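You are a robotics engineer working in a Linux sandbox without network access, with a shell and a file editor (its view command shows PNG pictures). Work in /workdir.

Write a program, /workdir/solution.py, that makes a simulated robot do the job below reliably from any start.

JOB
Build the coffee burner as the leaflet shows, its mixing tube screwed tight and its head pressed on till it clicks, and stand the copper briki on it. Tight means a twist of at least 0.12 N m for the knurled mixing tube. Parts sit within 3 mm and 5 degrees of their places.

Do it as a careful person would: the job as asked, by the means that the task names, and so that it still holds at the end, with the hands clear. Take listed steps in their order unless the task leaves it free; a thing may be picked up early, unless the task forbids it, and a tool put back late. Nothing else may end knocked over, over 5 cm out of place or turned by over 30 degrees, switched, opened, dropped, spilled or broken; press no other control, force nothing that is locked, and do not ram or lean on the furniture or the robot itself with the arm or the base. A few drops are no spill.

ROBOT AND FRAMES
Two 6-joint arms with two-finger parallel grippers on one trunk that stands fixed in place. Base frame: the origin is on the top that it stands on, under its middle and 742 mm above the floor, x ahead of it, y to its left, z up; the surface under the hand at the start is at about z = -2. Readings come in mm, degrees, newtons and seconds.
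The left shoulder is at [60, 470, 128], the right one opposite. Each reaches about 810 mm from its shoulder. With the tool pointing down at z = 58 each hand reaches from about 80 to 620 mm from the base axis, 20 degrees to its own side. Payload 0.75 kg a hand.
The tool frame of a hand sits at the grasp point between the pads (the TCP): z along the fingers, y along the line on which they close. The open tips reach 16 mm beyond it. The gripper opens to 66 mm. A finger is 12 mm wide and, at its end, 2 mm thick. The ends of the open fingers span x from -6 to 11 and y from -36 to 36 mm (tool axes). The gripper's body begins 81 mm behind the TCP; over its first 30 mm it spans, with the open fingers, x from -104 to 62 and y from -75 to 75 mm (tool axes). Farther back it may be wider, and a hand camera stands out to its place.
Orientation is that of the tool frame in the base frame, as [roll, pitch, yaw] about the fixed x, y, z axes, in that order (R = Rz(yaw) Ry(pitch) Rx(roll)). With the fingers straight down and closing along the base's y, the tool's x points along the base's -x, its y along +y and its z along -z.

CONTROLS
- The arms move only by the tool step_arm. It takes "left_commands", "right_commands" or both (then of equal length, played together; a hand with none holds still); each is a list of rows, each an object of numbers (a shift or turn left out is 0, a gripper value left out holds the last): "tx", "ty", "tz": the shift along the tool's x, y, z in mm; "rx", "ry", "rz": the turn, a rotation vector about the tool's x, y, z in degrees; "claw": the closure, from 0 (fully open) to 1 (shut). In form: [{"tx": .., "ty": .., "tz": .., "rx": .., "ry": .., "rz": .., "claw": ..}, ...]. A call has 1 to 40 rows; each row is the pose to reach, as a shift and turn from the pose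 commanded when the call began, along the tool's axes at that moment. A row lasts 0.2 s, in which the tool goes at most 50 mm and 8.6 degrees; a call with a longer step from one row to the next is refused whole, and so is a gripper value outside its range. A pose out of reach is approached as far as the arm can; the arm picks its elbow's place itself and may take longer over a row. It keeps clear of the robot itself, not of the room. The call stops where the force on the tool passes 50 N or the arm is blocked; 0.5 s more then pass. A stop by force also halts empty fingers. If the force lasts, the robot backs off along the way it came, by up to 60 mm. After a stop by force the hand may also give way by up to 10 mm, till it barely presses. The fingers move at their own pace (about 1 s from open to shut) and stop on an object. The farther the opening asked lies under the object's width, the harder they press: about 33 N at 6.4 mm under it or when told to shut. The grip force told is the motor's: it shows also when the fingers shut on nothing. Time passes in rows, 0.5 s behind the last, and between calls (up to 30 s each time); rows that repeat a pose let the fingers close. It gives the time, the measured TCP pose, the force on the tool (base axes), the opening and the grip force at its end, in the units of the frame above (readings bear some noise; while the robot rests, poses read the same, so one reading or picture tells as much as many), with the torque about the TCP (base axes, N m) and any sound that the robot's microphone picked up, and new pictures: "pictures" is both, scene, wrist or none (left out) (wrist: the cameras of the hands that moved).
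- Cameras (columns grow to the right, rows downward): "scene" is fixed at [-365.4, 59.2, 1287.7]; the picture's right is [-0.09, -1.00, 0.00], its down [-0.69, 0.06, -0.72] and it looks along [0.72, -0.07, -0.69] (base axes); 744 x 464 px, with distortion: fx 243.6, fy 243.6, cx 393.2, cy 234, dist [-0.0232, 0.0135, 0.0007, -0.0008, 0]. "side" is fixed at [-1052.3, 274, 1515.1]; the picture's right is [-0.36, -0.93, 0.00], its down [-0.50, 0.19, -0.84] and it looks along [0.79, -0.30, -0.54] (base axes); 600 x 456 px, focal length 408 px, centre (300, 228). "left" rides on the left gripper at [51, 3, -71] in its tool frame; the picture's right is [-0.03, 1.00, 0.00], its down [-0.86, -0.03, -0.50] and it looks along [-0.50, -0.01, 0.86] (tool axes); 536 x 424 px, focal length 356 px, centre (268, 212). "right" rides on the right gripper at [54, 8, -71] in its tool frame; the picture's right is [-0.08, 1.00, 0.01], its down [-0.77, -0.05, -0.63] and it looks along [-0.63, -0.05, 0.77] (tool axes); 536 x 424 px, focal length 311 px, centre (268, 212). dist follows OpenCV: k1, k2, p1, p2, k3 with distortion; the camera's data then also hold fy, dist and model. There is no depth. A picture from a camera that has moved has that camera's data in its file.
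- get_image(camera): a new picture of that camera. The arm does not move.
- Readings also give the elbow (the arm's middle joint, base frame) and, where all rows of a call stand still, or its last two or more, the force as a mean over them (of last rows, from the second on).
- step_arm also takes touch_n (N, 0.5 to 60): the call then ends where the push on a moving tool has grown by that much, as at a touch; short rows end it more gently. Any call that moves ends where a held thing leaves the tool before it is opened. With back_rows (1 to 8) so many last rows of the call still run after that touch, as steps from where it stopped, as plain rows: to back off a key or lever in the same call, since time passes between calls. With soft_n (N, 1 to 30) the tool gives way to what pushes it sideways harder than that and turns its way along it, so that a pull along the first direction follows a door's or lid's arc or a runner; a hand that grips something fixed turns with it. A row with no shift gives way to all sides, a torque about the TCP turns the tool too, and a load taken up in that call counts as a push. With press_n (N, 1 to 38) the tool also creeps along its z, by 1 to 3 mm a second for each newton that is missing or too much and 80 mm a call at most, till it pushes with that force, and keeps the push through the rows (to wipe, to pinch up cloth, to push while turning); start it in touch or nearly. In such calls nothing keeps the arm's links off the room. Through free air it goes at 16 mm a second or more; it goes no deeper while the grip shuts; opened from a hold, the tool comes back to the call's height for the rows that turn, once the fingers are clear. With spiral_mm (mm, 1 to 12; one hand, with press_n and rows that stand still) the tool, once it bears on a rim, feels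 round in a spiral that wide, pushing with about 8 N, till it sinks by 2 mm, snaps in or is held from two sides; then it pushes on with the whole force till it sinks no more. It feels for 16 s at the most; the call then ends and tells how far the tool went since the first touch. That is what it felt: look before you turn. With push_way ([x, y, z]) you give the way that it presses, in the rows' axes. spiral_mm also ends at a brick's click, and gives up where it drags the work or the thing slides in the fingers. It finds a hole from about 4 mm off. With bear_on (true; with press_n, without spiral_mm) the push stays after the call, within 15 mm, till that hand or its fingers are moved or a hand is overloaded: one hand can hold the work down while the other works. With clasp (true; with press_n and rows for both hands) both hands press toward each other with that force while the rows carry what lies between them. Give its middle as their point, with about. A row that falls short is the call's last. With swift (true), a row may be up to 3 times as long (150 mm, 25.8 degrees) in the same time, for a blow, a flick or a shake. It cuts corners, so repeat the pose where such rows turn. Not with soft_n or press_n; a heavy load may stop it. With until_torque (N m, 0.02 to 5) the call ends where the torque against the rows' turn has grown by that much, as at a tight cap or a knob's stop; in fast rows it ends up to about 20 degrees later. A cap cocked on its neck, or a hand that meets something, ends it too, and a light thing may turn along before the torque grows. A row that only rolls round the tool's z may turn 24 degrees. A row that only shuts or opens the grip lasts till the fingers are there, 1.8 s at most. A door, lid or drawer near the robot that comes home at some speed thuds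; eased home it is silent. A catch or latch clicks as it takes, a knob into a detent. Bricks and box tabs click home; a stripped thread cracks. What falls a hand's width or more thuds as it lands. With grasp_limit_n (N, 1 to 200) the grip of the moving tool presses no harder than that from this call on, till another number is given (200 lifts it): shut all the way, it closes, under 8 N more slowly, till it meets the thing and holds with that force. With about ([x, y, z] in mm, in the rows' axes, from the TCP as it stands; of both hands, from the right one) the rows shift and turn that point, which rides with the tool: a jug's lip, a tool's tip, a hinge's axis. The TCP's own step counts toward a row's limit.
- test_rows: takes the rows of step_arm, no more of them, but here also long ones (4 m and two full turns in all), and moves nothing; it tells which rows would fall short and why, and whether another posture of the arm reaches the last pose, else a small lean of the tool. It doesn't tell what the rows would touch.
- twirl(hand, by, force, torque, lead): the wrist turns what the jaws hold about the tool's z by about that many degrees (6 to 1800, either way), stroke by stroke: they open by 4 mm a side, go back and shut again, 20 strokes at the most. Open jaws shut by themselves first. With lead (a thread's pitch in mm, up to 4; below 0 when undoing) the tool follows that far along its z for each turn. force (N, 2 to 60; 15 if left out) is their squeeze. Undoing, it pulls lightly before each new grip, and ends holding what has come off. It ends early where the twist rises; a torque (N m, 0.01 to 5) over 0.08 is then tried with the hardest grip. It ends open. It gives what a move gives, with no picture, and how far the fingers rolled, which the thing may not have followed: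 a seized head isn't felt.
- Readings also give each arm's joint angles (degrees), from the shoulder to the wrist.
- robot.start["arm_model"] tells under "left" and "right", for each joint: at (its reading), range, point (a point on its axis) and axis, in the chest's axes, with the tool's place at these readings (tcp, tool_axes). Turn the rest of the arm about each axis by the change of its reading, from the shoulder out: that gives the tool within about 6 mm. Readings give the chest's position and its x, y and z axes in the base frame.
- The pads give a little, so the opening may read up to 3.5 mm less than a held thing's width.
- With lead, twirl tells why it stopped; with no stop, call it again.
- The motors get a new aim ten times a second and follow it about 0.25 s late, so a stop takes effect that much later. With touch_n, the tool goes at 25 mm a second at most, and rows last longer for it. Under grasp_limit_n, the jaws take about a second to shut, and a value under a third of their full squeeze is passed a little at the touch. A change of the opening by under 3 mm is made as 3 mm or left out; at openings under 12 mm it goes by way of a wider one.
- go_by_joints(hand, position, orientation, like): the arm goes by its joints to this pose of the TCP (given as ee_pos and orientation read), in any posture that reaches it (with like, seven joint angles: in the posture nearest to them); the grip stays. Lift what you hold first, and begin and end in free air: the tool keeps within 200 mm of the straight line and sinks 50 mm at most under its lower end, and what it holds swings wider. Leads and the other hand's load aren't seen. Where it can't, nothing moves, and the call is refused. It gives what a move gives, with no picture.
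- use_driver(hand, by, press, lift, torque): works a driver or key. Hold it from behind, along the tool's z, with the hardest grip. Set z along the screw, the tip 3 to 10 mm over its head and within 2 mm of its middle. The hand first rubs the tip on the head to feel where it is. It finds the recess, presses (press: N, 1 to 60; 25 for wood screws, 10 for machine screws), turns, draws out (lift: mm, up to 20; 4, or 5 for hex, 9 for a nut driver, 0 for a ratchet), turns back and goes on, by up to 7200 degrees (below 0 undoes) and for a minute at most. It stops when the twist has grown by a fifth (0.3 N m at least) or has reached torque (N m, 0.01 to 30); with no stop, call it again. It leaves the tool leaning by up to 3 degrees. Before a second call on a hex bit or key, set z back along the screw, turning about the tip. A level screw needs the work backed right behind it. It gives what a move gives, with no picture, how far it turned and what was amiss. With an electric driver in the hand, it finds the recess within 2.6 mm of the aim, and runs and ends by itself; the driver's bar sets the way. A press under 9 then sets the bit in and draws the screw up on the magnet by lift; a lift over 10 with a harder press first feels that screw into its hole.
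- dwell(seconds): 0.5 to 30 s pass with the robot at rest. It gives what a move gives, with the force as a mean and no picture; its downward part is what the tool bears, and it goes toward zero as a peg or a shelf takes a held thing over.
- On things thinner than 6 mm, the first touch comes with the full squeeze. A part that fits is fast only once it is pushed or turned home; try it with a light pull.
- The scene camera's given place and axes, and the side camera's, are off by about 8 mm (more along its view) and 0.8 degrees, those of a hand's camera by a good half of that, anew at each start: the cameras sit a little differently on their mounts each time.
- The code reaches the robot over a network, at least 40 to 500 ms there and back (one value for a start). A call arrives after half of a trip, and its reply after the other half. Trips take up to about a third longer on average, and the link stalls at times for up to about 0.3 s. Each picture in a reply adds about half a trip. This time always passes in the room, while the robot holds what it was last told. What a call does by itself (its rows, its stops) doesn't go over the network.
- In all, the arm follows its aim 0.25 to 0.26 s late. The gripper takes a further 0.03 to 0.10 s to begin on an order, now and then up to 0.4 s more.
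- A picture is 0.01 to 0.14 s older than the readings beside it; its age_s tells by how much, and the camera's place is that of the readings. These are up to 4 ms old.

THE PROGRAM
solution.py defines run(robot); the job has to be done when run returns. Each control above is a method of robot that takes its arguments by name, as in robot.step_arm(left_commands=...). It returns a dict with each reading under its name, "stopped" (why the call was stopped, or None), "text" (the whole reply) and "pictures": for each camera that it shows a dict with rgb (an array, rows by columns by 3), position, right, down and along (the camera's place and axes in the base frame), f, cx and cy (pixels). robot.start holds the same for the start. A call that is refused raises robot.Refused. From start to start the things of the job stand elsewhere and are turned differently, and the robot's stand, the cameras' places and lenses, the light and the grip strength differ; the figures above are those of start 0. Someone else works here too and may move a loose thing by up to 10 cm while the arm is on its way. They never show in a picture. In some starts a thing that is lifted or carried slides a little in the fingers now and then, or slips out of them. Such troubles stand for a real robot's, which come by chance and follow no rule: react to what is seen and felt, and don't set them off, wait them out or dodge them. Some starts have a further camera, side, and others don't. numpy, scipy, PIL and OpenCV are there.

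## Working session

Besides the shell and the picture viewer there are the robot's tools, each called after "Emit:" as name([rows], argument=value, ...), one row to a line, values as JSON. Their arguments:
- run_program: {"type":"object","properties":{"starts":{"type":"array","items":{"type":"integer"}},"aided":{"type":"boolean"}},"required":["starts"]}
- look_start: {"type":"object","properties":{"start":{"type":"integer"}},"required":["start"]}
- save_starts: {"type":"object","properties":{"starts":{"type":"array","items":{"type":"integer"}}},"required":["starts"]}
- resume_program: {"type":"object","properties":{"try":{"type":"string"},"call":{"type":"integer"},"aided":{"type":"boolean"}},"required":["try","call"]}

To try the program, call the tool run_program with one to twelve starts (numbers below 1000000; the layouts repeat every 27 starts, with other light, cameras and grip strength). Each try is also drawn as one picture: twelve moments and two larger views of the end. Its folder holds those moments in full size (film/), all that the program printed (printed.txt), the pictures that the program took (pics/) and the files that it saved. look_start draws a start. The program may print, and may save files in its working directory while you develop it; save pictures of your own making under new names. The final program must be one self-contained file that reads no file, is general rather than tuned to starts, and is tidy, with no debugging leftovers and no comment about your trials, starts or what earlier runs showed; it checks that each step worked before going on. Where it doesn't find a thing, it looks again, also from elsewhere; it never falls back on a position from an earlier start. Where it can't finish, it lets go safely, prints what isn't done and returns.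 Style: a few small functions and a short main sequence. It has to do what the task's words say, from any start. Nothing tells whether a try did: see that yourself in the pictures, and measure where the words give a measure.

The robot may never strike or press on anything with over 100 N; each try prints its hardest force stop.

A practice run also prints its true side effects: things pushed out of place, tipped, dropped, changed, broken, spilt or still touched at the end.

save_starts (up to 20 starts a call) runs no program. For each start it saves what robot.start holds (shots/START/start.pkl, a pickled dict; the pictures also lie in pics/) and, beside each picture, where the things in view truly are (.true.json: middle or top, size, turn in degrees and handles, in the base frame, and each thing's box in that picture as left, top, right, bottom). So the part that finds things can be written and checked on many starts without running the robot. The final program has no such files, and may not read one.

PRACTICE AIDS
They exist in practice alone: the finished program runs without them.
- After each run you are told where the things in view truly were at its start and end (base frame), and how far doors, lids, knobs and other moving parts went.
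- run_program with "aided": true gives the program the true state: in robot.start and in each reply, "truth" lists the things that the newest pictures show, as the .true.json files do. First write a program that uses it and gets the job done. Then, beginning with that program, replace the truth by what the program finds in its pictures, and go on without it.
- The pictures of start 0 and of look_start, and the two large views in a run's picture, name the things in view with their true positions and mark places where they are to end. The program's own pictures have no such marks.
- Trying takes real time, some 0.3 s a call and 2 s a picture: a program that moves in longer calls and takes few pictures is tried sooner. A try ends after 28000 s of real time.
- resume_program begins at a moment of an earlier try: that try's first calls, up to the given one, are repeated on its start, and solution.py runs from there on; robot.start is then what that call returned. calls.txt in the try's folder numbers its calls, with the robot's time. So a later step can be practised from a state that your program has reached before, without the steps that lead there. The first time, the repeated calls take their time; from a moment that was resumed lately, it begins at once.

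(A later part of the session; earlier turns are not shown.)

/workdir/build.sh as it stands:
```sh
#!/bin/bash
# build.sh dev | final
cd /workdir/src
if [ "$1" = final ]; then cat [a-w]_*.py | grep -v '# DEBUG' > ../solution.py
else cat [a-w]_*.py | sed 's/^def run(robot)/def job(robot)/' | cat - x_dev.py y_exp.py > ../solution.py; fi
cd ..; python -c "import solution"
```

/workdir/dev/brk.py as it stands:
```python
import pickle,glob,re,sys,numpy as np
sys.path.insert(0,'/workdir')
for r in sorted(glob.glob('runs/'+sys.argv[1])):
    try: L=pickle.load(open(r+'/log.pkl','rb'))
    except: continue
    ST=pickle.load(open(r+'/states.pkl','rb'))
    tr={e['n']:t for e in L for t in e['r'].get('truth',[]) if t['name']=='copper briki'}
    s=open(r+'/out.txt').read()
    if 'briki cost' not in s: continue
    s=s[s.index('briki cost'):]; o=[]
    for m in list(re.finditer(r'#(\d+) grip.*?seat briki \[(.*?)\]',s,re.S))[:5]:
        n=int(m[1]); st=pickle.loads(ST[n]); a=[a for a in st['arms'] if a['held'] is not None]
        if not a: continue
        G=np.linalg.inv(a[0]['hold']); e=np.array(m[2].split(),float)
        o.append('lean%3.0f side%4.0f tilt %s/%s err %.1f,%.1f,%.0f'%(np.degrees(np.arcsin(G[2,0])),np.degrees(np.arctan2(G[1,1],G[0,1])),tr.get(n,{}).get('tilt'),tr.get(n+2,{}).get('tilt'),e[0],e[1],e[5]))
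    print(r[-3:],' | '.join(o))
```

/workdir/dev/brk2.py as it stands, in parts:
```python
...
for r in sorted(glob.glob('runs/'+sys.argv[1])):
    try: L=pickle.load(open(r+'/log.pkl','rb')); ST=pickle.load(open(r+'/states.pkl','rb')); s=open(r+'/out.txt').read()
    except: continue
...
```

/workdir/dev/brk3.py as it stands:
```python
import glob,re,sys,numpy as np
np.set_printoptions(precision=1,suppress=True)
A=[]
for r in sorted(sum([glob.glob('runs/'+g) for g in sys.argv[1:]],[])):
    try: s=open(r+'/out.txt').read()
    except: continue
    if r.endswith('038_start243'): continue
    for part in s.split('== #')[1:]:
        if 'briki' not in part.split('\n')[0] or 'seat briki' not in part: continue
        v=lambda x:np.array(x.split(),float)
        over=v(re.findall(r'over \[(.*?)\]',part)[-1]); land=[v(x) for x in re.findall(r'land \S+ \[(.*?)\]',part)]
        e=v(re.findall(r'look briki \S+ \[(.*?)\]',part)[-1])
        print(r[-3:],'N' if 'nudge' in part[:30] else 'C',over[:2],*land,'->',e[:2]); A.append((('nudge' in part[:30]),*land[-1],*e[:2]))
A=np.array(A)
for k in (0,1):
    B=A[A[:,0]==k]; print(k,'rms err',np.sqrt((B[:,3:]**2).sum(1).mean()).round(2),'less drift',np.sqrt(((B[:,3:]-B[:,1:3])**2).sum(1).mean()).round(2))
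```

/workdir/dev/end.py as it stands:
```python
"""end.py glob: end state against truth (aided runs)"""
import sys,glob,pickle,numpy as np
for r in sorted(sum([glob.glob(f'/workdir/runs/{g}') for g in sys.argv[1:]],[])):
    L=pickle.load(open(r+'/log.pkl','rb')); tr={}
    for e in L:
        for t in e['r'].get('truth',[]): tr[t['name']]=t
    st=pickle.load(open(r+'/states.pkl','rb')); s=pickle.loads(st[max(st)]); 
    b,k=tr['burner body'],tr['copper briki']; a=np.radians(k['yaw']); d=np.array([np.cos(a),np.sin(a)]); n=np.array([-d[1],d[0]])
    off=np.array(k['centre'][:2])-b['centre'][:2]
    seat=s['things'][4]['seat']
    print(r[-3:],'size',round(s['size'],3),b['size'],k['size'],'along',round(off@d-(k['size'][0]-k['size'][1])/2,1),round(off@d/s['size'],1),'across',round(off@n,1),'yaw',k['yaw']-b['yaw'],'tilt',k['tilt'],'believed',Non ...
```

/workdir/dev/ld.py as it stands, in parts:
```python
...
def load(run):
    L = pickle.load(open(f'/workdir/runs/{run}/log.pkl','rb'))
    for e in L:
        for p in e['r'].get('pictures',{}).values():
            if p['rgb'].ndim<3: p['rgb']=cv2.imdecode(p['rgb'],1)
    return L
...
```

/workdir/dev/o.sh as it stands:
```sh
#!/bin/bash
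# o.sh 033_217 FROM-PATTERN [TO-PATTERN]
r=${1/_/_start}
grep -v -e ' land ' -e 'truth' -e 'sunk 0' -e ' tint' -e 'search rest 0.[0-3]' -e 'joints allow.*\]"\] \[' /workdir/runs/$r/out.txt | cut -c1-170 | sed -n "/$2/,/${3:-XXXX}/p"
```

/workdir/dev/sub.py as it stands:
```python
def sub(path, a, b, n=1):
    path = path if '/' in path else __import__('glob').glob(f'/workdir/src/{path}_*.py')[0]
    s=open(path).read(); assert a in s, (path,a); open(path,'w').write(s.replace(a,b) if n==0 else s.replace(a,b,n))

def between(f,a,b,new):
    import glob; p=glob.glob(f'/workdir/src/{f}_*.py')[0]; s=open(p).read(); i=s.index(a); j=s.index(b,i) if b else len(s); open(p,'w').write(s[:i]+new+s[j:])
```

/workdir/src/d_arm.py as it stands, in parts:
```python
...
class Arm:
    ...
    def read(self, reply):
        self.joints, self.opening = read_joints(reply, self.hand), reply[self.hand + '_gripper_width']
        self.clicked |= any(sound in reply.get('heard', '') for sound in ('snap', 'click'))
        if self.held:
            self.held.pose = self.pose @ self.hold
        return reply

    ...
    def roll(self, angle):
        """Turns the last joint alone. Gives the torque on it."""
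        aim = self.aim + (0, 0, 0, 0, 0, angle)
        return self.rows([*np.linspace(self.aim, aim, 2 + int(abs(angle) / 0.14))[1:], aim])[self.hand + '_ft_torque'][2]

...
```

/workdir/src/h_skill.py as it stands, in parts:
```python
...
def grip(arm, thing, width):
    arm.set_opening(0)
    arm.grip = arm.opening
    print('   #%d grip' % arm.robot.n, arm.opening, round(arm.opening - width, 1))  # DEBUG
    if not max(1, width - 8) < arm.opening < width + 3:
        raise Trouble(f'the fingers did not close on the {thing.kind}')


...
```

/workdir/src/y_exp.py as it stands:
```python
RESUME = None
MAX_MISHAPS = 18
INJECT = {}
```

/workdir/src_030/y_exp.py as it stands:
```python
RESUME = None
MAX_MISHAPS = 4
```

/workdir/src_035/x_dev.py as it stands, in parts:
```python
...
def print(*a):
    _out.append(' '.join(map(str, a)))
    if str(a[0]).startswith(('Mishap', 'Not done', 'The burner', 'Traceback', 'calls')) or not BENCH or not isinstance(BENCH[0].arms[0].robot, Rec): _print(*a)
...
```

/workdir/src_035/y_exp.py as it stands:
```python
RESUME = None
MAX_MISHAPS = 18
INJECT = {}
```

Emit:
run_program(starts=[250,251,252,253,254,255,256,257], aided=true)

```text
start 250: the program ran to its end; ended at 1470 s after 723 calls; force stops 0; side effects: none; picture: runs/041_start250/film.png
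truly, at the start (base frame, mm): burner body middle [185.0, 116.0, 52.0], turned -77.0 degrees; flame cap middle [268.0, 411.0, 4.0], turned 24.0 degrees; pot rest middle [11.0, -127.0, 36.0], turned -89.0 degrees; pot rest middle [45.0, -127.0, 36.0], turned -89.0 degrees; pot rest middle [80.0, -126.0, 36.0], turned -89.0 degrees; pot rest middle [115.0, -126.0, 36.0], turned -89.0 degrees; copper briki middle [211.0, -27.0, 40.0], turned 163.0 degrees; knurled mixing tube middle [330.0, 37.0, 9.0], turned 28.0 degrees; burner head middle [314.0, 204.0, 5.0], turned 133.0 degrees; leaflet middle [489.0, 31.0, 134.0], turned -98.0 degrees; pot rest rack middle [63.0, -141.0, 8.0], turned -89.0 degrees; ouzo glass middle [570.0, -411.0, 53.0], turned -32.0 degrees
truly, at the end (base frame, mm): burner body middle [182.0, 119.0, 52.0], turned -78.0 degrees; flame cap middle [182.0, 119.0, 133.0], turned 64.0 degrees; pot rest middle [215.0, 126.0, 120.0], turned 11.0 degrees; pot rest middle [150.0, 112.0, 120.0], turned -168.0 degrees; pot rest middle [175.0, 153.0, 120.0], turned 102.0 degrees; pot rest middle [189.0, 87.0, 119.0], turned -78.0 degrees; copper briki middle [190.0, 82.0, 194.0], turned -78.0 degrees; knurled mixing tube middle [182.0, 119.0, 107.0], turned 87.0 degrees; burner head middle [182.0, 119.0, 125.0], turned 114.0 degrees; cappuccino cup middle [496.0, 596.0, 30.0], turned -66.0 degrees; ouzo glass middle [570.0, -411.0, 53.0], turned -32.0 degrees
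The burner is built and the briki is on it.
calls 723 cpu 97

start 251: the program ran to its end; ended at 1394 s after 776 calls; force stops 0; side effects: none; picture: runs/041_start251/film.png
truly, at the start (base frame, mm): burner body middle [283.0, -116.0, 49.0], turned 99.0 degrees; flame cap middle [261.0, 44.0, -2.0], turned -53.0 degrees; pot rest middle [27.0, -153.0, 31.0], turned -109.0 degrees; pot rest middle [62.0, -165.0, 31.0], turned -109.0 degrees; pot rest middle [97.0, -178.0, 31.0], turned -109.0 degrees; pot rest middle [132.0, -190.0, 31.0], turned -109.0 degrees; copper briki middle [269.0, -389.0, 36.0], turned -57.0 degrees; knurled mixing tube middle [176.0, 179.0, 2.0], turned 34.0 degrees; burner head middle [119.0, -38.0, -1.0], turned -97.0 degrees; cappuccino cup middle [529.0, 506.0, 24.0], turned -56.0 degrees; wine jug middle [448.0, 794.0, 53.0], turned -33.0 degrees; pot rest rack middle [74.0, -186.0, 2.0], turned -109.0 degrees; leaflet middle [493.0, -46.0, 130.0], turned -80.0 degrees
truly, at the end (base frame, mm): burner body middle [283.0, -117.0, 49.0], turned 100.0 degrees; flame cap middle [284.0, -117.0, 135.0], turned -72.0 degrees; pot rest middle [277.0, -83.0, 120.0], turned 100.0 degrees; pot rest middle [248.0, -122.0, 121.0], turned -170.0 degrees; pot rest middle [291.0, -152.0, 121.0], turned -80.0 degrees; copper briki middle [277.0, -75.0, 200.0], turned 100.0 degrees; knurled mixing tube middle [283.0, -117.0, 107.0], turned 142.0 degrees; burner head middle [283.0, -117.0, 127.0], turned -131.0 degrees; cappuccino cup middle [529.0, 506.0, 24.0], turned -56.0 degrees
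The burner is built and the briki is on it.
calls 776 cpu 79

start 252: the program ran to its end; ended at 1079 s after 589 calls; force stops 0; side effects: none; picture: runs/041_start252/film.png
truly, at the start (base frame, mm): burner body middle [254.0, 60.0, 49.0], turned 29.0 degrees; flame cap middle [117.0, 201.0, -1.0], turned 123.0 degrees; pot rest middle [321.0, -165.0, 32.0], turned -175.0 degrees; pot rest middle [324.0, -201.0, 32.0], turned -175.0 degrees; pot rest middle [327.0, -237.0, 32.0], turned -175.0 degrees; pot rest middle [330.0, -273.0, 32.0], turned -175.0 degrees; copper briki middle [166.0, -189.0, 37.0], turned 13.0 degrees; knurled mixing tube middle [88.0, 26.0, 4.0], turned -73.0 degrees; burner head middle [-3.0, 192.0, 1.0], turned -151.0 degrees; pot rest rack middle [311.0, -220.0, 4.0], turned -175.0 degrees; leaflet middle [513.0, -70.0, 132.0], turned -95.0 degrees; ouzo glass middle [556.0, -544.0, 42.0], turned -125.0 degrees
truly, at the end (base frame, mm): burner body middle [253.0, 59.0, 49.0], turned 30.0 degrees; flame cap middle [253.0, 60.0, 133.0], turned -122.0 degrees; pot rest middle [271.0, 29.0, 119.0], turned -60.0 degrees; pot rest middle [222.0, 42.0, 119.0], turned -149.0 degrees; pot rest middle [235.0, 90.0, 119.0], turned 120.0 degrees; pot rest middle [283.0, 77.0, 119.0], turned 29.0 degrees; copper briki middle [288.0, 78.0, 196.0], turned 29.0 degrees; knurled mixing tube middle [253.0, 59.0, 105.0], turned 131.0 degrees; burner head middle [253.0, 59.0, 125.0], turned -104.0 degrees; pot rest rack middle [308.0, -222.0, 4.0], turned -176.0 degrees; ouzo glass middle [556.0, -544.0, 42.0], turned -125.0 degrees
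The burner is built and the briki is on it.
calls 589 cpu 79

start 253: the program ran to its end; ended at 1442 s after 718 calls; force stops 0; side effects: none; picture: runs/041_start253/film.png
truly, at the start (base frame, mm): burner body middle [238.0, 104.0, 45.0], turned 135.0 degrees; flame cap middle [-6.0, 282.0, -2.0], turned -109.0 degrees; pot rest middle [315.0, -204.0, 29.0], turned 168.0 degrees; pot rest middle [307.0, -237.0, 29.0], turned 168.0 degrees; pot rest middle [300.0, -270.0, 29.0], turned 167.0 degrees; pot rest middle [293.0, -304.0, 29.0], turned 168.0 degrees; copper briki middle [244.0, -104.0, 33.0], turned 14.0 degrees; knurled mixing tube middle [86.0, -24.0, 2.0], turned -56.0 degrees; burner head middle [75.0, 136.0, -1.0], turned -115.0 degrees; leaflet middle [500.0, 8.0, 130.0], turned -85.0 degrees; pot rest rack middle [290.0, -251.0, 2.0], turned 168.0 degrees
truly, at the end (base frame, mm): burner body middle [238.0, 104.0, 45.0], turned 135.0 degrees; flame cap middle [238.0, 105.0, 124.0], turned -169.0 degrees; pot rest middle [215.0, 127.0, 111.0], turned 135.0 degrees; pot rest middle [261.0, 127.0, 111.0], turned 45.0 degrees; pot rest middle [215.0, 82.0, 111.0], turned -134.0 degrees; pot rest middle [261.0, 81.0, 111.0], turned -45.0 degrees; copper briki middle [212.0, 130.0, 184.0], turned 135.0 degrees; knurled mixing tube middle [238.0, 104.0, 98.0], turned 103.0 degrees; burner head middle [238.0, 104.0, 117.0], turned -85.0 degrees; pot rest rack middle [286.0, -257.0, 2.0], turned 168.0 degrees; cappuccino cup middle [528.0, 487.0, 28.0], turned -123.0 degrees; ouzo glass middle [553.0, -488.0, 44.0], turned -90.0 degrees
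Mishap: the briki is not seen where it should be
The burner is built and the briki is on it.
calls 718 cpu 98

start 254: the program ran to its end; ended at 1003 s after 603 calls; force stops 0; side effects: none; picture: runs/041_start254/film.png
truly, at the start (base frame, mm): burner body middle [213.0, 19.0, 50.0], turned 29.0 degrees; flame cap middle [132.0, 262.0, 3.0], turned 70.0 degrees; pot rest middle [193.0, -193.0, 34.0], turned -55.0 degrees; pot rest middle [220.0, -173.0, 34.0], turned -54.0 degrees; pot rest middle [248.0, -153.0, 34.0], turned -54.0 degrees; pot rest middle [275.0, -134.0, 34.0], turned -54.0 degrees; copper briki middle [47.0, -230.0, 38.0], turned 88.0 degrees; knurled mixing tube middle [6.0, 248.0, 8.0], turned 160.0 degrees; burner head middle [214.0, 173.0, 4.0], turned 122.0 degrees; leaflet middle [479.0, 76.0, 130.0], turned -100.0 degrees; pot rest rack middle [242.0, -174.0, 7.0], turned -54.0 degrees; ouzo glass middle [520.0, -509.0, 46.0], turned -91.0 degrees
truly, at the end (base frame, mm): burner body middle [211.0, 22.0, 50.0], turned 29.0 degrees; flame cap middle [211.0, 22.0, 129.0], turned -170.0 degrees; pot rest middle [181.0, 7.0, 116.0], turned -151.0 degrees; pot rest middle [194.0, 51.0, 116.0], turned 119.0 degrees; pot rest middle [228.0, -7.0, 116.0], turned -61.0 degrees; pot rest middle [240.0, 39.0, 115.0], turned 29.0 degrees; copper briki middle [243.0, 40.0, 188.0], turned 29.0 degrees; knurled mixing tube middle [211.0, 22.0, 102.0], turned -137.0 degrees; burner head middle [211.0, 22.0, 121.0], turned 77.0 degrees; ouzo glass middle [520.0, -509.0, 46.0], turned -91.0 degrees; pot rest rack middle [240.0, -179.0, 7.0], turned -55.0 degrees; cappuccino cup middle [558.0, 545.0, 34.0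], turned -135.0 degrees
The burner is built and the briki is on it.
calls 603 cpu 77

start 255: the program ran to its end; ended at 1417 s after 793 calls; force stops 0; side effects: none; picture: runs/041_start255/film.png
truly, at the start (base frame, mm): burner body middle [225.0, -105.0, 50.0], turned -170.0 degrees; flame cap middle [128.0, 55.0, -1.0], turned 128.0 degrees; pot rest middle [214.0, -429.0, 32.0], turned -89.0 degrees; pot rest middle [251.0, -428.0, 32.0], turned -89.0 degrees; pot rest middle [288.0, -427.0, 32.0], turned -89.0 degrees; pot rest middle [324.0, -426.0, 32.0], turned -89.0 degrees; copper briki middle [149.0, -258.0, 37.0], turned 175.0 degrees; knurled mixing tube middle [252.0, 43.0, 4.0], turned 19.0 degrees; burner head middle [157.0, 281.0, 0.0], turned 130.0 degrees; cappuccino cup middle [415.0, 467.0, 28.0], turned -105.0 degrees; pot rest rack middle [270.0, -442.0, 3.0], turned -89.0 degrees; ouzo glass middle [604.0, -484.0, 41.0], turned -56.0 degrees; wine jug middle [409.0, 791.0, 53.0], turned -30.0 degrees; leaflet middle [429.0, 79.0, 127.0], turned -78.0 degrees
truly, at the end (base frame, mm): burner body middle [224.0, -108.0, 50.0], turned -170.0 degrees; flame cap middle [224.0, -107.0, 135.0], turned 108.0 degrees; pot rest middle [218.0, -73.0, 121.0], turned 100.0 degrees; pot rest middle [190.0, -114.0, 120.0], turned -170.0 degrees; pot rest middle [230.0, -142.0, 120.0], turned -80.0 degrees; copper briki middle [184.0, -112.0, 199.0], turned -171.0 degrees; knurled mixing tube middle [224.0, -108.0, 107.0], turned -60.0 degrees; burner head middle [224.0, -108.0, 127.0], turned -37.0 degrees; pot rest rack middle [263.0, -443.0, 3.0], turned -89.0 degrees; cappuccino cup middle [415.0, 467.0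, 28.0], turned -105.0 degrees
The burner is built and the briki is on it.
calls 793 cpu 94

start 256: the program ran to its end; ended at 1353 s after 704 calls; force stops 0; side effects: none; picture: runs/041_start256/film.png
truly, at the start (base frame, mm): burner body middle [222.0, 117.0, 52.0], turned 30.0 degrees; flame cap middle [126.0, 338.0, 1.0], turned 34.0 degrees; pot rest middle [351.0, -308.0, 34.0], turned -45.0 degrees; pot rest middle [377.0, -282.0, 34.0], turned -46.0 degrees; pot rest middle [403.0, -257.0, 34.0], turned -45.0 degrees; pot rest middle [429.0, -231.0, 34.0], turned -45.0 degrees; copper briki middle [158.0, -159.0, 39.0], turned 167.0 degrees; knurled mixing tube middle [186.0, -33.0, 6.0], turned -62.0 degrees; burner head middle [73.0, 58.0, 3.0], turned 20.0 degrees; leaflet middle [447.0, 84.0, 136.0], turned -76.0 degrees; pot rest rack middle [400.0, -280.0, 6.0], turned -45.0 degrees
truly, at the end (base frame, mm): burner body middle [216.0, 129.0, 52.0], turned -1.0 degrees; flame cap middle [215.0, 129.0, 136.0], turned -101.0 degrees; pot rest middle [181.0, 129.0, 122.0], turned 179.0 degrees; pot rest middle [250.0, 128.0, 122.0], turned -1.0 degrees; pot rest middle [217.0, 163.0, 122.0], turned 89.0 degrees; pot rest middle [215.0, 94.0, 122.0], turned -91.0 degrees; copper briki middle [255.0, 127.0, 199.0], turned -1.0 degrees; knurled mixing tube middle [216.0, 129.0, 108.0], turned 81.0 degrees; burner head middle [216.0, 129.0, 128.0], turned 49.0 degrees; cappuccino cup middle [376.0, 620.0, 29.0], turned -140.0 degrees; pot rest rack middle [394.0, -285.0, 6.0], turned -45.0 degrees
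The burner is built and the briki is on it.
calls 704 cpu 89

start 257: the program ran to its end; ended at 1112 s after 621 calls; force stops 0; side effects: none; picture: runs/041_start257/film.png
truly, at the start (base frame, mm): burner body middle [290.0, -8.0, 49.0], turned -73.0 degrees; flame cap middle [261.0, 146.0, -2.0], turned 153.0 degrees; pot rest middle [51.0, -240.0, 32.0], turned -38.0 degrees; pot rest middle [73.0, -211.0, 32.0], turned -38.0 degrees; pot rest middle [96.0, -182.0, 32.0], turned -38.0 degrees; pot rest middle [118.0, -153.0, 32.0], turned -38.0 degrees; copper briki middle [242.0, -218.0, 36.0], turned 81.0 degrees; knurled mixing tube middle [27.0, 231.0, 3.0], turned 73.0 degrees; burner head middle [136.0, 53.0, -1.0], turned 14.0 degrees; cappuccino cup middle [568.0, 471.0, 26.0], turned -141.0 degrees; ouzo glass middle [604.0, -477.0, 44.0], turned -21.0 degrees; wine jug middle [516.0, 815.0, 50.0], turned -38.0 degrees
truly, at the end (base frame, mm): burner body middle [289.0, -10.0, 49.0], turned -73.0 degrees; flame cap middle [290.0, -10.0, 135.0], turned 49.0 degrees; pot rest middle [279.0, 23.0, 120.0], turned 107.0 degrees; pot rest middle [256.0, -21.0, 120.0], turned -163.0 degrees; pot rest middle [301.0, -43.0, 120.0], turned -73.0 degrees; pot rest middle [323.0, -1.0, 120.0], turned 17.0 degrees; copper briki middle [302.0, -49.0, 199.0], turned -73.0 degrees; knurled mixing tube middle [289.0, -10.0, 106.0], turned -82.0 degrees; burner head middle [289.0, -10.0, 126.0], turned -13.0 degrees; pot rest rack middle [95.0, -212.0, 3.0], turned -38.0 degrees
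The burner is built and the briki is on it.
calls 621 cpu 92
```

```bash
cd /workdir; dev/o.sh 041_256 "tighten" "head cost" | grep -e stroke -e tight -e 'look body' -e grip | cut -c1-170; python dev/end.py '041*' | cut -c1-4,55-135
```

```text
== #139 tighten left 31
   #144 look body 0.79 [ 0.85 -0.21  0.04] [ 0.06 -0.04 -0.04] 1
   #159 grip 21.1 -1.1
      stroke 15 0.059 0.008 [ 0  0  0  3  0  3  2  2  4  3  1  4  4 -3 -2  3] 34 0 3.5
   #194 look body 0.81 [-1.38  3.79 -0.89] [ 0.11 -0.03 -0.73] 1
   #199 look body 0.79 [ 0.26 -0.42  0.64] [-0.01  0.03  0.01] 1
   #215 grip 21.1 -1.1
      stroke 15 0.045 0.01 [ 4 -2  4  0  4 -6  1  4  3  3  2  4  3  3 -2  3] 34 0 4.4
   #250 look body 0.81 [-0.32  0.7   0.13] [ 0.05 -0.05 -0.03] 1
   #254 look body 0.8 [-0.14 -0.15 -0.1 ] [-0.02  0.05 -0.08] 1
   #268 grip 21.3 -0.9
      stroke 15 0.051 0.015 [ 2  3 -1  0  1  5  2  8  2 -1  2  4  0  3  2  3] 35 0 4.1
   #304 look body 0.81 [-1.69  3.08  0.13] [ 0.01 -0.05 -0.7 ] 1
   #308 look body 0.79 [ 0.08  0.3  -0.15] [ 0.02  0.03 -0.12] 1
   #323 grip 21.3 -0.9
      stroke 15 0.051 0.141 [12  7 11 20 21 18 22 16 20 16 14 19 19 15 21 18] 25 14 4.8
   #349 look body 0.76 [-2.32  1.91  0.14] [ -0.1    0.03 -11.99] 1
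   #352 look body 0.82 [0.14 0.15 0.06] [-0.02 -0.02 -0.03] 1
   #375 grip 21.3 -0.9
      stroke 21 0.048 0.191 [-2 13 19 22 26 19 24 20 21 19 18 21 22 19 26 15] 20 14 0.2
   #396 look body 0.55 [-1.23  3.88 -0.13] [-0.04  0.03 -5.35] 1
      tight  0.048 0.19124999999999998
250 0] along -1.1 39.1 across 0.1 yaw 0.0 tilt 1 believed [  0.4  -0.  153.9] {'foot_
251 0] along 0.9 41.0 across -1.4 yaw 0.0 tilt 0 believed [  0.9  -1.  164.1] {'foot_
252 0] along -0.2 39.7 across -0.4 yaw -1.0 tilt 1 believed [ -0.6  -1.1 160.2] {'foo
253 0] along -1.2 38.6 across 0.0 yaw 0.0 tilt 0 believed [ -0.2   0.5 151.5] {'foot_
254 0] along -1.3 39.1 across 0.2 yaw 0.0 tilt 0 believed [ -0.6  -0.2 149.2] {'foot_
255 0] along -0.9 39.3 across -2.3 yaw -1.0 tilt 0 believed [  0.   -1.7 161.8] {'foo
256 0] along -1.5 38.7 across -1.3 yaw 0.0 tilt 0 believed [ -0.9   0.  160.5] {'foot
257 0] along 0.1 40.1 across 1.0 yaw 0.0 tilt 0 believed [ -0.2   1.5 162.7] {'foot_t
```

```bash
cd /workdir; python - <<'E'
import sys; sys.path.insert(0,'dev')
from sub import sub, between
sub('h', "        heavy += level > 0.1\n", "        heavy += 2 if level > 0.16 else level > 0.1\n")
E
./build.sh; grep -h -B1 'tight  ' runs/03[5-8]*/out.txt runs/041*/out.txt >/dev/null; for f in runs/041*/out.txt runs/038_start24[3-9]/out.txt; do grep stroke $f | tail -1 | cut -c7-100; done; grep -B6 -A12 Mishap runs/041_start253/out.txt | grep -v -e tint -e truth | cut -c1-150
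```

```text
stroke 15 0.07 0.21 [ 5  5  5  5 13 12  5 11 27 34 38 28] 12 4 4.2
stroke 15 0.082 0.217 [ 5 26 23 22 22 20 20 20 19 18 13 12 21 25 31 37] 19 14 4.3
stroke 15 0.065 0.18 [ 5  5  2  2  2  4 12 20 20 18 20 20 22 22 46 42] 18 8 5.7
stroke 15 0.06 0.2 [ 6 20 22 25 25 28 23 19 19 22 19 20 18 23 16 15] 20 14 3.1
stroke 15 0.065 0.121 [ 2  6 10  8 11 14 16 12 18 20 18 14 30 30 32 30] 29 10 5.4
stroke 15 0.064 0.218 [ 5  5  5  5 16 15 13 20 20 23 29 30 27 29] 14 9 4.6
stroke 21 0.048 0.191 [-2 13 19 22 26 19 24 20 21 19 18 21 22 19 26 15] 20 14 0.2
stroke 15 0.074 0.067 [ 1  1  2  3 -2  0 -1  2  0  5  9  9 10  9 53 52] 27 1 5.0
stroke 18 0.084 0.177 [ 5  5  5  5 10  2  5  3 21 26 28 33 35] 13 4 0.7
stroke 15 0.085 0.083 [ 3  2 -1  0 -1  8  6 15 12 10 12 14 12 32 39 40] 32 8 5.2
stroke 15 0.073 0.322 [ 5  5  5  5 31 33 30 36] 8 3 5.7
stroke 15 0.075 0.092 [ 5 -1  0 -1  4  0  7 10 10 12 10 14 27 27 26 32] 24 6 5.2
stroke 15 0.05 0.165 [ 9 10 14 14 14 17 14 13 19 14 17 15 20 29 34 34] 22 13 5.3
stroke 15 0.085 0.17 [ 5  3  1 10 15 16 16 14 16 16 16 20 19 16 40 40] 19 11 5.6
stroke 15 0.069 0.162 [13  9 29 28 29 25 25 27 27 25 23 24 20 25 20 15] 28 14 4.3
   #640 look body 0.88 [0.03 0.15 0.26] [-0.03 -0.   -0.46] 1
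   knob [102, 0, 0, 0]
== #640 briki cost 1.4 left lean 12 w 49.6 to [237.15 103.8  139.73]
   #643 look briki 0.04 [-0.4   1.71 -0.03] [-0.09  0.24 -0.67] 1
   #645 look briki 0.04 [ 0.36  0.41 -0.01] [ 0.02 -0.1  -0.34] 1.0
   #647 look briki 0.05 [ 6.29 -0.57  1.13] [-0.01  0.05  0.54] 1
Mishap: the briki is not seen where it should be
   !! #647 ['taken'] [66.0, 66.0]
   search briki 0.09 [ 213.74 -108.16  -11.37] [0. 0. 1.]
   search briki 0.78 [176.54 -31.68 -11.37] [0. 0. 1.]
== #685 briki cost 0.5 left lean 0 w 49.6 to [237.15 103.8  139.73]
   #690 look briki 0.74 [-3.24  0.28  0.75] [0.03 0.03 1.36] 1.0
   #695 down [ 0.34 -0.05 -0.16 -0.01 -0.05  0.19]
   #696 grip 49.1 -0.5
   #700 in hand briki 0.65 [ 3.15 -3.46  2.74] [-3.32 -3.15 -0.47]
   #700 look body 0.91 [0.16 0.28 0.19] [-0.03 -0.01  0.19] 0.89
```

```bash
cd /workdir; python - <<'E'
import sys; sys.path.insert(0,'dev')
from sub import sub, between
sub('h', "        heavy += 2 if level > 0.16 else level > 0.1\n", "        heavy += level > 0.1\n")
E
./build.sh; cat > dev/tight.py <<'E'
"""tight.py globs: twist against the tube's true turn on the body, last strokes"""
import pickle,glob,re,sys,numpy as np
for r in sorted(sum([glob.glob('runs/'+g) for g in sys.argv[1:]],[])):
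    try: L=pickle.load(open(r+'/log.pkl','rb')); s=open(r+'/out.txt').read()
    except: continue
    if 'tight  ' not in s: continue
    s=s[s.index(' tighten '):s.index('tight  ')]; o=[]
    for m in list(re.finditer(r'#(\d+) grip.*\n +stroke (\d+) (\S+) .*\] (\d+) (\d+)',s))[-2:]:
        n0=int(m[1])+1; n1=n0+int(m[4])-4; E=L[max(n0+1,n1-int(m[5])-1):n1+1]
        if m[5]=='0': continue
        h=[k for k in E[0]['kw']][0].split('_')[0]
        y=np.array([[next((t['yaw'] for t in e['r']['truth'] if t['name']==k),np.nan) for k in('knurled mixing tube','burner body')] for e in E]); y=(y-y[0]+180)%360-180
        o.append(' '.join('%d:%.0f'%(100*(e['r'][h+'_ft_torque'][2]-float(m[3])),-(a-b)) for e,(a,b) in list(zip(E,y))[::-2][::-1])+' body %.0f'%-y[-1,1])
    print(r[-3:],' | '.join(o))
E
python dev/tight.py '041*' '038*' '037*'
```

```text
240 35:3 41:3 body -0
241 6:-0 24:8 28:8 28:7 30:7 body 1
243 20:-0 27:-0 34:-0 body 1
244 14:9 10:11 13:13 32:16 40:15 body 2
245 14:4 12:6 17:8 15:10 9:12 12:15 25:16 13:16 body -0 | 32:-0 35:-0 body -0
246 12:4 14:6 27:7 32:6 body 1
247 10:-0 14:5 17:7 13:9 14:12 15:14 29:14 34:14 body 1
248 9:-0 16:6 13:8 15:10 20:12 15:14 40:15 body -0
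249 9:1 28:3 25:3 27:4 25:3 24:3 25:3 15:3 body 3
250 13:4 14:7 13:9 10:11 9:13 30:15 20:15 23:15 body -0 | 10:-0 34:-1 27:-0 body 2
251 13:4 14:7 15:9 17:11 20:13 19:15 13:17 23:19 body -0 | 25:-0 21:-0 19:-0 19:-0 17:-0 11:-0 24:-0 36:-0 body -0
252 20:3 18:5 20:8 22:10 42:10 body -0
253 10:1 7:6 29:9 24:9 18:9 18:9 17:9 15:9 body -0 | 20:-0 25:-0 28:-0 19:-0 22:-0 20:-0 23:-0 15:-0 body -0
254 14:4 12:7 20:9 14:12 30:12 29:12 body -0
255 15:3 13:4 11:5 11:7 12:10 11:12 18:12 18:12 body -0 | 14:-0 19:-0 22:-0 29:-0 28:-0 body -0
256 6:1 19:5 17:5 15:5 15:6 18:6 14:6 17:6 body 11 | 13:-0 22:-0 19:-0 20:-0 19:-0 21:1 19:-0 15:1 body 16
257 8:-0 51:1 body 1
```

Emit:
run_program(starts=[258,259,260,261,262,263,264,265], aided=true)

```text
start 258: the program ran to its end; ended at 1236 s after 723 calls; force stops 0; side effects: none; picture: runs/042_start258/film.png
truly, at the start (base frame, mm): burner body middle [178.0, -80.0, 51.0], turned 45.0 degrees; flame cap middle [-27.0, 216.0, 3.0], turned 117.0 degrees; pot rest middle [148.0, -231.0, 35.0], turned -117.0 degrees; pot rest middle [179.0, -247.0, 35.0], turned -117.0 degrees; pot rest middle [210.0, -263.0, 35.0], turned -117.0 degrees; pot rest middle [241.0, -279.0, 35.0], turned -117.0 degrees; copper briki middle [215.0, -431.0, 39.0], turned -128.0 degrees; knurled mixing tube middle [199.0, 86.0, 7.0], turned 162.0 degrees; burner head middle [14.0, 129.0, 4.0], turned -177.0 degrees; ouzo glass middle [433.0, -594.0, 51.0], turned -13.0 degrees; cappuccino cup middle [548.0, 396.0, 31.0], turned -92.0 degrees; leaflet middle [442.0, -189.0, 128.0], turned -100.0 degrees; wine jug middle [597.0, 683.0, 54.0], turned -47.0 degrees; pot rest rack middle [188.0, -267.0, 7.0], turned -117.0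 degrees
truly, at the end (base frame, mm): burner body middle [173.0, -77.0, 51.0], turned 40.0 degrees; flame cap middle [173.0, -76.0, 133.0], turned -69.0 degrees; pot rest middle [196.0, -101.0, 119.0], turned -49.0 degrees; pot rest middle [148.0, -98.0, 119.0], turned -139.0 degrees; pot rest middle [152.0, -51.0, 119.0], turned 130.0 degrees; pot rest middle [199.0, -55.0, 119.0], turned 40.0 degrees; copper briki middle [201.0, -51.0, 194.0], turned 41.0 degrees; knurled mixing tube middle [173.0, -77.0, 106.0], turned -130.0 degrees; burner head middle [173.0, -77.0, 125.0], turned 166.0 degrees; ouzo glass middle [433.0, -594.0, 51.0], turned -13.0 degrees; pot rest rack middle [187.0, -269.0, 7.0], turned -117.0 degrees; leaflet middle [442.0, -189.0, 128.0], turned -100.0 degrees; cappuccino cup middle [548.0, 396.0, 31.0], turned -92.0 degrees
Mishap: the head is not seen where it should be
The burner is built and the briki is on it.
calls 723 cpu 87

start 259: the program ran to its end; ended at 3043 s after 1804 calls; force stops 0; side effects: none; picture: runs/042_start259/film.png
truly, at the start (base frame, mm): burner body middle [297.0, 37.0, 53.0], turned -48.0 degrees; flame cap middle [143.0, -2.0, -1.0], turned 93.0 degrees; pot rest middle [379.0, -212.0, 34.0], turned 101.0 degrees; pot rest middle [340.0, -220.0, 34.0], turned 101.0 degrees; pot rest middle [302.0, -227.0, 34.0], turned 101.0 degrees; pot rest middle [264.0, -235.0, 34.0], turned 101.0 degrees; copper briki middle [259.0, -80.0, 39.0], turned 0.0 degrees; knurled mixing tube middle [85.0, 306.0, 4.0], turned -1.0 degrees; burner head middle [159.0, 73.0, 0.0], turned -96.0 degrees; leaflet middle [515.0, 57.0, 123.0], turned -94.0 degrees; pot rest rack middle [318.0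, -208.0, 3.0], turned 101.0 degrees
truly, at the end (base frame, mm): burner body middle [294.0, 50.0, 53.0], turned -50.0 degrees; flame cap middle [295.0, 50.0, 143.0], turned 104.0 degrees; pot rest middle [323.0, 74.0, 128.0], turned 40.0 degrees; pot rest middle [265.0, 27.0, 128.0], turned -140.0 degrees; pot rest middle [270.0, 78.0, 128.0], turned 130.0 degrees; pot rest middle [317.0, 21.0, 128.0], turned -50.0 degrees; copper briki middle [321.0, 17.0, 211.0], turned -49.0 degrees; knurled mixing tube middle [294.0, 50.0, 113.0], turned 22.0 degrees; burner head middle [294.0, 50.0, 134.0], turned -110.0 degrees; pot rest rack middle [313.0, -211.0, 3.0], turned 101.0 degrees
Mishap: the head slipped out of the fingers
Mishap: the head does not sit right
Mishap: the head does not sit right
Mishap: the rest slipped out of the fingers
Mishap: the briki does not sit right
Mishap: the briki does not come to stand centrally
Mishap: the briki does not come to stand centrally
Mishap: the briki does not come to stand centrally
The burner is built and the briki is on it.
calls 1804 cpu 147

start 260: the program ran to its end; ended at 1816 s after 1074 calls; force stops 0; side effects: none; picture: runs/042_start260/film.png
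truly, at the start (base frame, mm): burner body middle [223.0, 36.0, 48.0], turned 31.0 degrees; flame cap middle [-12.0, 243.0, -3.0], turned -148.0 degrees; pot rest middle [163.0, -293.0, 30.0], turned -127.0 degrees; pot rest middle [193.0, -315.0, 30.0], turned -127.0 degrees; pot rest middle [222.0, -337.0, 30.0], turned -127.0 degrees; pot rest middle [251.0, -359.0, 30.0], turned -127.0 degrees; copper briki middle [132.0, -177.0, 35.0], turned 178.0 degrees; knurled mixing tube middle [121.0, 228.0, 2.0], turned 89.0 degrees; burner head middle [196.0, 404.0, -2.0], turned 95.0 degrees; leaflet middle [465.0, 52.0, 131.0], turned -90.0 degrees; pot rest rack middle [198.0, -337.0, 1.0], turned -127.0 degrees; ouzo glass middle [619.0, -444.0, 40.0], turned -100.0 degrees
truly, at the end (base frame, mm): burner body middle [222.0, 38.0, 48.0], turned 31.0 degrees; flame cap middle [222.0, 38.0, 133.0], turned 4.0 degrees; pot rest middle [252.0, 55.0, 118.0], turned 31.0 degrees; pot rest middle [192.0, 19.0, 118.0], turned -149.0 degrees; pot rest middle [204.0, 68.0, 118.0], turned 121.0 degrees; pot rest middle [241.0, 9.0, 118.0], turned -59.0 degrees; copper briki middle [258.0, 58.0, 197.0], turned 31.0 degrees; knurled mixing tube middle [222.0, 38.0, 105.0], turned -167.0 degrees; burner head middle [222.0, 38.0, 125.0], turned 173.0 degrees; pot rest rack middle [196.0, -339.0, 1.0], turned -127.0 degrees; cappuccino cup middle [440.0, 591.0, 23.0], turned -142.0 degrees
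Mishap: the rest slipped out of the fingers
Mishap: the briki does not come to stand centrally
The burner is built and the briki is on it.
calls 1074 cpu 149

start 261: the program ran to its end; ended at 2112 s after 1190 calls; force stops 0; side effects: none; picture: runs/042_start261/film.png
truly, at the start (base frame, mm): burner body middle [243.0, 49.0, 54.0], turned 102.0 degrees; flame cap middle [214.0, 232.0, 4.0], turned -116.0 degrees; pot rest middle [198.0, -95.0, 37.0], turned -77.0 degrees; pot rest middle [233.0, -87.0, 37.0], turned -77.0 degrees; pot rest middle [269.0, -79.0, 37.0], turned -77.0 degrees; pot rest middle [304.0, -71.0, 37.0], turned -77.0 degrees; copper briki middle [193.0, -254.0, 42.0], turned 13.0 degrees; knurled mixing tube middle [125.0, 130.0, 9.0], turned 98.0 degrees; burner head middle [61.0, 293.0, 5.0], turned -109.0 degrees; leaflet middle [491.0, 72.0, 135.0], turned -88.0 degrees; pot rest rack middle [254.0, -97.0, 8.0], turned -77.0 degrees; ouzo glass middle [494.0, -407.0, 50.0], turned -103.0 degrees
truly, at the end (base frame, mm): burner body middle [241.0, 50.0, 54.0], turned 103.0 degrees; flame cap middle [241.0, 50.0, 139.0], turned 93.0 degrees; pot rest middle [233.0, 85.0, 125.0], turned 103.0 degrees; pot rest middle [276.0, 58.0, 125.0], turned 13.0 degrees; pot rest middle [208.0, 42.0, 125.0], turned -166.0 degrees; pot rest middle [301.0, -46.0, 0.0], turned 48.0 degrees; copper briki middle [193.0, -254.0, 42.0], turned 13.0 degrees; knurled mixing tube middle [241.0, 50.0, 111.0], turned 127.0 degrees; burner head middle [241.0, 50.0, 131.0], turned 131.0 degrees; ouzo glass middle [494.0, -407.0, 50.0], turned -103.0 degrees; cappuccino cup middle [525.0, 578.0, 32.0], turned -137.0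 degrees
Mishap: the head is not seen where it should be
Mishap: the head slipped out of the fingers
Mishap: the rest slipped out of the fingers
Mishap: no grasp suited the rest as it was
Mishap: the rest is not seen where it should be
Mishap: the rest is out of reach
Mishap: the rest is not seen where it should be
Mishap: the rest is out of reach
Mishap: the rest is not seen where it should be
Mishap: the rest is not seen where it should be
Mishap: the rest is out of reach
Mishap: the rest is out of reach
Mishap: no grasp suited the rest as it was
Mishap: the rest is out of reach
Not done: fit pot rest 4, find the knob, stand the briki on
calls 1190 cpu 650

start 262: the program ran to its end; ended at 1248 s after 762 calls; force stops 0; side effects: none; picture: runs/042_start262/film.png
truly, at the start (base frame, mm): burner body middle [207.0, 38.0, 47.0], turned 109.0 degrees; flame cap middle [35.0, 98.0, -3.0], turned 148.0 degrees; pot rest middle [2.0, -93.0, 30.0], turned -96.0 degrees; pot rest middle [38.0, -97.0, 30.0], turned -96.0 degrees; pot rest middle [74.0, -101.0, 30.0], turned -96.0 degrees; pot rest middle [110.0, -105.0, 30.0], turned -96.0 degrees; copper briki middle [145.0, -317.0, 35.0], turned 9.0 degrees; knurled mixing tube middle [230.0, -129.0, 2.0], turned 100.0 degrees; burner head middle [154.0, 271.0, -1.0], turned 43.0 degrees; leaflet middle [395.0, 93.0, 133.0], turned -82.0 degrees; pot rest rack middle [54.0, -114.0, 2.0], turned -96.0 degrees
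truly, at the end (base frame, mm): burner body middle [205.0, 39.0, 47.0], turned 106.0 degrees; flame cap middle [205.0, 39.0, 131.0], turned 27.0 degrees; pot rest middle [171.0, 29.0, 117.0], turned -164.0 degrees; pot rest middle [196.0, 72.0, 117.0], turned 107.0 degrees; pot rest middle [239.0, 48.0, 117.0], turned 16.0 degrees; pot rest middle [214.0, 4.0, 117.0], turned -74.0 degrees; copper briki middle [195.0, 79.0, 194.0], turned 106.0 degrees; knurled mixing tube middle [205.0, 39.0, 103.0], turned -136.0 degrees; burner head middle [205.0, 39.0, 123.0], turned -107.0 degrees; cappuccino cup middle [371.0, 543.0, 27.0], turned -70.0 degrees
Mishap: the tube is not seen where it should be
Mishap: the rest slipped out of the fingers
The burner is built and the briki is on it.
calls 762 cpu 118

start 263: the program ran to its end; ended at 1519 s after 917 calls; force stops 0; side effects: none; picture: runs/042_start263/film.png
truly, at the start (base frame, mm): burner body middle [167.0, 124.0, 51.0], turned 127.0 degrees; flame cap middle [221.0, -16.0, 1.0], turned -27.0 degrees; pot rest middle [29.0, -252.0, 34.0], turned -61.0 degrees; pot rest middle [60.0, -235.0, 34.0], turned -61.0 degrees; pot rest middle [92.0, -217.0, 34.0], turned -61.0 degrees; pot rest middle [124.0, -200.0, 34.0], turned -61.0 degrees; copper briki middle [31.0, -113.0, 38.0], turned -176.0 degrees; knurled mixing tube middle [58.0, 233.0, 6.0], turned -144.0 degrees; burner head middle [25.0, 322.0, 2.0], turned -115.0 degrees; leaflet middle [437.0, -12.0, 127.0], turned -89.0 degrees; pot rest rack middle [83.0, -239.0, 5.0], turned -61.0 degrees
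truly, at the end (base frame, mm): burner body middle [167.0, 123.0, 51.0], turned 126.0 degrees; flame cap middle [167.0, 124.0, 135.0], turned -20.0 degrees; pot rest middle [146.0, 153.0, 121.0], turned 126.0 degrees; pot rest middle [138.0, 102.0, 121.0], turned -144.0 degrees; pot rest middle [189.0, 95.0, 121.0], turned -54.0 degrees; pot rest middle [197.0, 143.0, 121.0], turned 36.0 degrees; copper briki middle [143.0, 155.0, 199.0], turned 126.0 degrees; knurled mixing tube middle [167.0, 123.0, 107.0], turned 104.0 degrees; burner head middle [167.0, 123.0, 127.0], turned 25.0 degrees; cappuccino cup middle [327.0, 516.0, 30.0], turned -71.0 degrees; pot rest rack middle [50.0, -240.0, 5.0], turned -61.0 degrees
Mishap: the fingers did not close on the rest
Mishap: the fingers did not close on the rest
Mishap: the fingers did not close on the rest
Mishap: the fingers did not close on the rest
Mishap: the rest is not seen where it should be
The burner is built and the briki is on it.
calls 917 cpu 127

start 264: the program ran to its end; ended at 1201 s after 787 calls; force stops 0; side effects: none; picture: runs/042_start264/film.png
truly, at the start (base frame, mm): burner body middle [159.0, 9.0, 51.0], turned -82.0 degrees; flame cap middle [260.0, 188.0, 2.0], turned -73.0 degrees; pot rest middle [226.0, -288.0, 34.0], turned -118.0 degrees; pot rest middle [257.0, -304.0, 34.0], turned -118.0 degrees; pot rest middle [288.0, -321.0, 34.0], turned -118.0 degrees; pot rest middle [319.0, -337.0, 34.0], turned -118.0 degrees; copper briki middle [96.0, -149.0, 39.0], turned -164.0 degrees; knurled mixing tube middle [9.0, 80.0, 7.0], turned 156.0 degrees; burner head middle [89.0, 259.0, 4.0], turned 117.0 degrees; pot rest rack middle [266.0, -325.0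, 7.0], turned -118.0 degrees; cappuccino cup middle [550.0, 586.0, 31.0], turned -49.0 degrees; leaflet middle [497.0, 132.0, 134.0], turned -78.0 degrees; ouzo glass middle [609.0, -506.0, 49.0], turned -58.0 degrees
truly, at the end (base frame, mm): burner body middle [161.0, 11.0, 51.0], turned -87.0 degrees; pot rest middle [128.0, 9.0, 118.0], turned -177.0 degrees; pot rest middle [163.0, -22.0, 118.0], turned -87.0 degrees; pot rest middle [194.0, 14.0, 118.0], turned 3.0 degrees; pot rest middle [159.0, 44.0, 118.0], turned 93.0 degrees; copper briki middle [164.0, -28.0, 194.0], turned -87.0 degrees; knurled mixing tube middle [161.0, 11.0, 105.0], turned 136.0 degrees; burner head middle [161.0, 11.0, 124.0], turned -105.0 degrees; pot rest rack middle [274.0, -325.0, 7.0], turned -117.0 degrees; cappuccino cup middle [550.0, 586.0, 31.0], turned -49.0 degrees
Mishap: the tube slipped out of the fingers
The burner is built and the briki is on it.
calls 787 cpu 85

start 265: the program ran to its end; ended at 1082 s after 647 calls; force stops 0; side effects: none; picture: runs/042_start265/film.png
truly, at the start (base frame, mm): burner body middle [163.0, 2.0, 57.0], turned -112.0 degrees; flame cap middle [263.0, 230.0, 5.0], turned -105.0 degrees; pot rest middle [155.0, -160.0, 39.0], turned -80.0 degrees; pot rest middle [192.0, -153.0, 39.0], turned -80.0 degrees; pot rest middle [230.0, -147.0, 39.0], turned -80.0 degrees; pot rest middle [268.0, -140.0, 39.0], turned -80.0 degrees; copper briki middle [315.0, -347.0, 44.0], turned -138.0 degrees; knurled mixing tube middle [178.0, 105.0, 10.0], turned 58.0 degrees; burner head middle [126.0, 223.0, 6.0], turned -170.0 degrees; leaflet middle [443.0, 69.0, 130.0], turned -100.0 degrees; pot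 rest rack middle [214.0, -165.0, 9.0], turned -80.0 degrees
truly, at the end (base frame, mm): burner body middle [162.0, 2.0, 57.0], turned -112.0 degrees; flame cap middle [162.0, 3.0, 147.0], turned -142.0 degrees; pot rest middle [176.0, 36.0, 131.0], turned 68.0 degrees; pot rest middle [128.0, 16.0, 131.0], turned 158.0 degrees; pot rest middle [149.0, -31.0, 131.0], turned -112.0 degrees; pot rest middle [196.0, -12.0, 131.0], turned -22.0 degrees; copper briki middle [146.0, -36.0, 213.0], turned -112.0 degrees; knurled mixing tube middle [162.0, 2.0, 117.0], turned 18.0 degrees; burner head middle [162.0, 2.0, 138.0], turned 62.0 degrees; pot rest rack middle [213.0, -167.0, 9.0], turned -80.0 degrees
The burner is built and the briki is on it.
calls 647 cpu 76
```

```bash
cd /workdir; cp -r src src_042; python dev/brk3.py '042_start260' | cut -c1-90; python dev/brk3.py '042_start259' | head -12 | cut -c1-90; python dev/brk.py '042_start2[56][90]' | tr '|' '\n'; sed -n '/briki cost/,$p' runs/042_start259/out.txt | grep -e grip -e 'look briki' | head -15 | cut -c1-100
```

```text
260 C [-0.   0.1] [-0.1 -0.1] [-0.2 -0.1] -> [0.3 2. ]
260 N [ 0.1 -0. ] [ 0.8 -1.5] [ 0.8 -1.5] -> [ 1.2 -2. ]
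260 N [0.5 0.1] [ 2.2 -1.4] [ 2.8 -2.9] -> [ 0.3 -2.8]
260 N [-0.3 -0.8] [ 0.9 -2.4] [ 1.7 -3.7] -> [ 1.8 -3.7]
260 N [-0.2  0.4] [ 1.6 -1.2] [ 2.  -2.1] -> [ 2.7 -2.2]
260 N [ 0.5 -0.6] [ 1.9 -0.8] [ 1.6 -1. ] -> [-3.3  0.8]
260 N [ 0.  -0.1] [ 0.2 -0.1] [ 0.3 -0.6] -> [-3.5  0.6]
260 N [-0.1  0. ] [ 0.6 -0.6] [ 1.8 -2.7] -> [-2.3 -0.9]
260 N [-0.8 -0.1] [-0.3 -0.9] [ 0.8 -3.4] -> [ 0.3 -2.6]
260 N [-0.4 -0.1] [-0.1  0.4] [ 0.3 -0.3] -> [0.1 2.2]
260 N [ 0.4 -0.2] [ 0.9 -0.1] [ 1.6 -1.3] -> [ 0.7 -0.2]
0 rms err 1.99 less drift 2.17
1 rms err 2.91 less drift 2.82
259 C [-0.2 -0.3] [-1.6 -1.7] [-3.3 -2.4] [-4.3 -2.8] [-5.4 -3.6] -> [-9.2 -1.6]
259 C [ 0.3 -0.4] [-0.2 -0.9] [-1.1 -1.6] -> [-2.8 -2.6]
259 N [-0.5 -0.1] [-1.8 -1.2] [-2.  -1.2] -> [-2.4 -1.2]
259 N [ 0.3 -0.2] [-2.1 -1.7] [-2.3 -1.8] -> [-2.7 -2. ]
259 N [0.1 0.4] [-2.2 -0.2] [-2.4 -0.8] -> [-3.5 -0.3]
259 N [-0.2 -0.4] [-2.2 -0.6] [-2.1 -1.1] -> [-2.7 -0.1]
259 N [-0.4 -0.4] [-3.4 -1.9] [-3.6 -1.9] -> [-5.9 -2.1]
259 N [ 0.5 -0.5] [-1.6 -0.9] [-1.7 -1.4] -> [-2.6 -0.6]
259 N [0.3 0.4] [-2.7 -1. ] [-2.7 -0.9] -> [-3.3 -2.3]
259 N [-0.   0.1] [-2.  -1.8] [-2.  -1.9] -> [-3.  -1.3]
259 N [-0.5 -0.2] [-3.1 -0.8] [-3.1 -0.7] -> [-4.4 -0.7]
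259 N [0.  0.2] [-2.9 -0.6] [-2.9 -0.8] -> [-6.1 -1.3]
259 lean-13 side  67 tilt 4/4 err -4.9,-8.0,-4 
 lean 12 side-135 tilt 0/0 err 0.1,-3.8,-1 
 lean 12 side -68 tilt 0/0 err -0.6,-2.6,-1 
 lean 13 side -68 tilt 0/0 err -0.2,-3.3,0 
 lean 12 side -67 tilt 1/0 err -2.1,-2.8,0
260 lean-25 side 113 tilt 0/13 err 1.3,1.5,0 
 lean-12 side -23 tilt 0/1 err 0.0,-2.3,1 
 lean-12 side -22 tilt 3/3 err -1.2,-2.6,-4 
 lean-12 side -23 tilt 0/0 err -0.4,-4.1,-0 
 lean-12 side -23 tilt 1/0 err 1.1,-3.3,-0
   #811 look briki 0.74 [0.59 0.   1.11] [-0.04  0.47 -0.39] 1
   #827 grip 53.8 -2.6
   #855 look briki 0.72 [-9.23 -1.56  0.11] [ 0.06 -0.49 -3.86] 0.9
   #859 look briki 0.71 [-0.34 -0.42 -0.38] [-0.24  0.45 -0.09] 1
   #879 grip 53.1 -3.3
   #904 look briki 0.81 [-2.76 -2.56 -0.22] [ 0.1  -0.1  -0.95] 0.95
   #907 look briki 0.68 [ 0.12 -0.02 -0.31] [-0.08 -0.2   0.05] 0.96
   #927 grip 56.8 0.4
   #940 look briki 0.78 [-2.37 -1.24 -0.41] [ 0.09 -0.16 -0.73] 1
   #943 look briki 0.66 [ 0.15  0.19 -0.11] [-0.01 -0.16  0.21] 0.96
   #956 grip 56.8 0.4
   #971 look briki 0.75 [-2.67 -2.02 -0.31] [-0.12  0.02  0.14] 1
   #974 look briki 0.68 [0.09 0.31 0.2 ] [ 0.04 -0.12  0.02] 0.96
   #992 grip 56.8 0.4
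   #1007 look briki 0.76 [-3.52 -0.27 -0.4 ] [-0.04 -0.    0.1 ] 1
```

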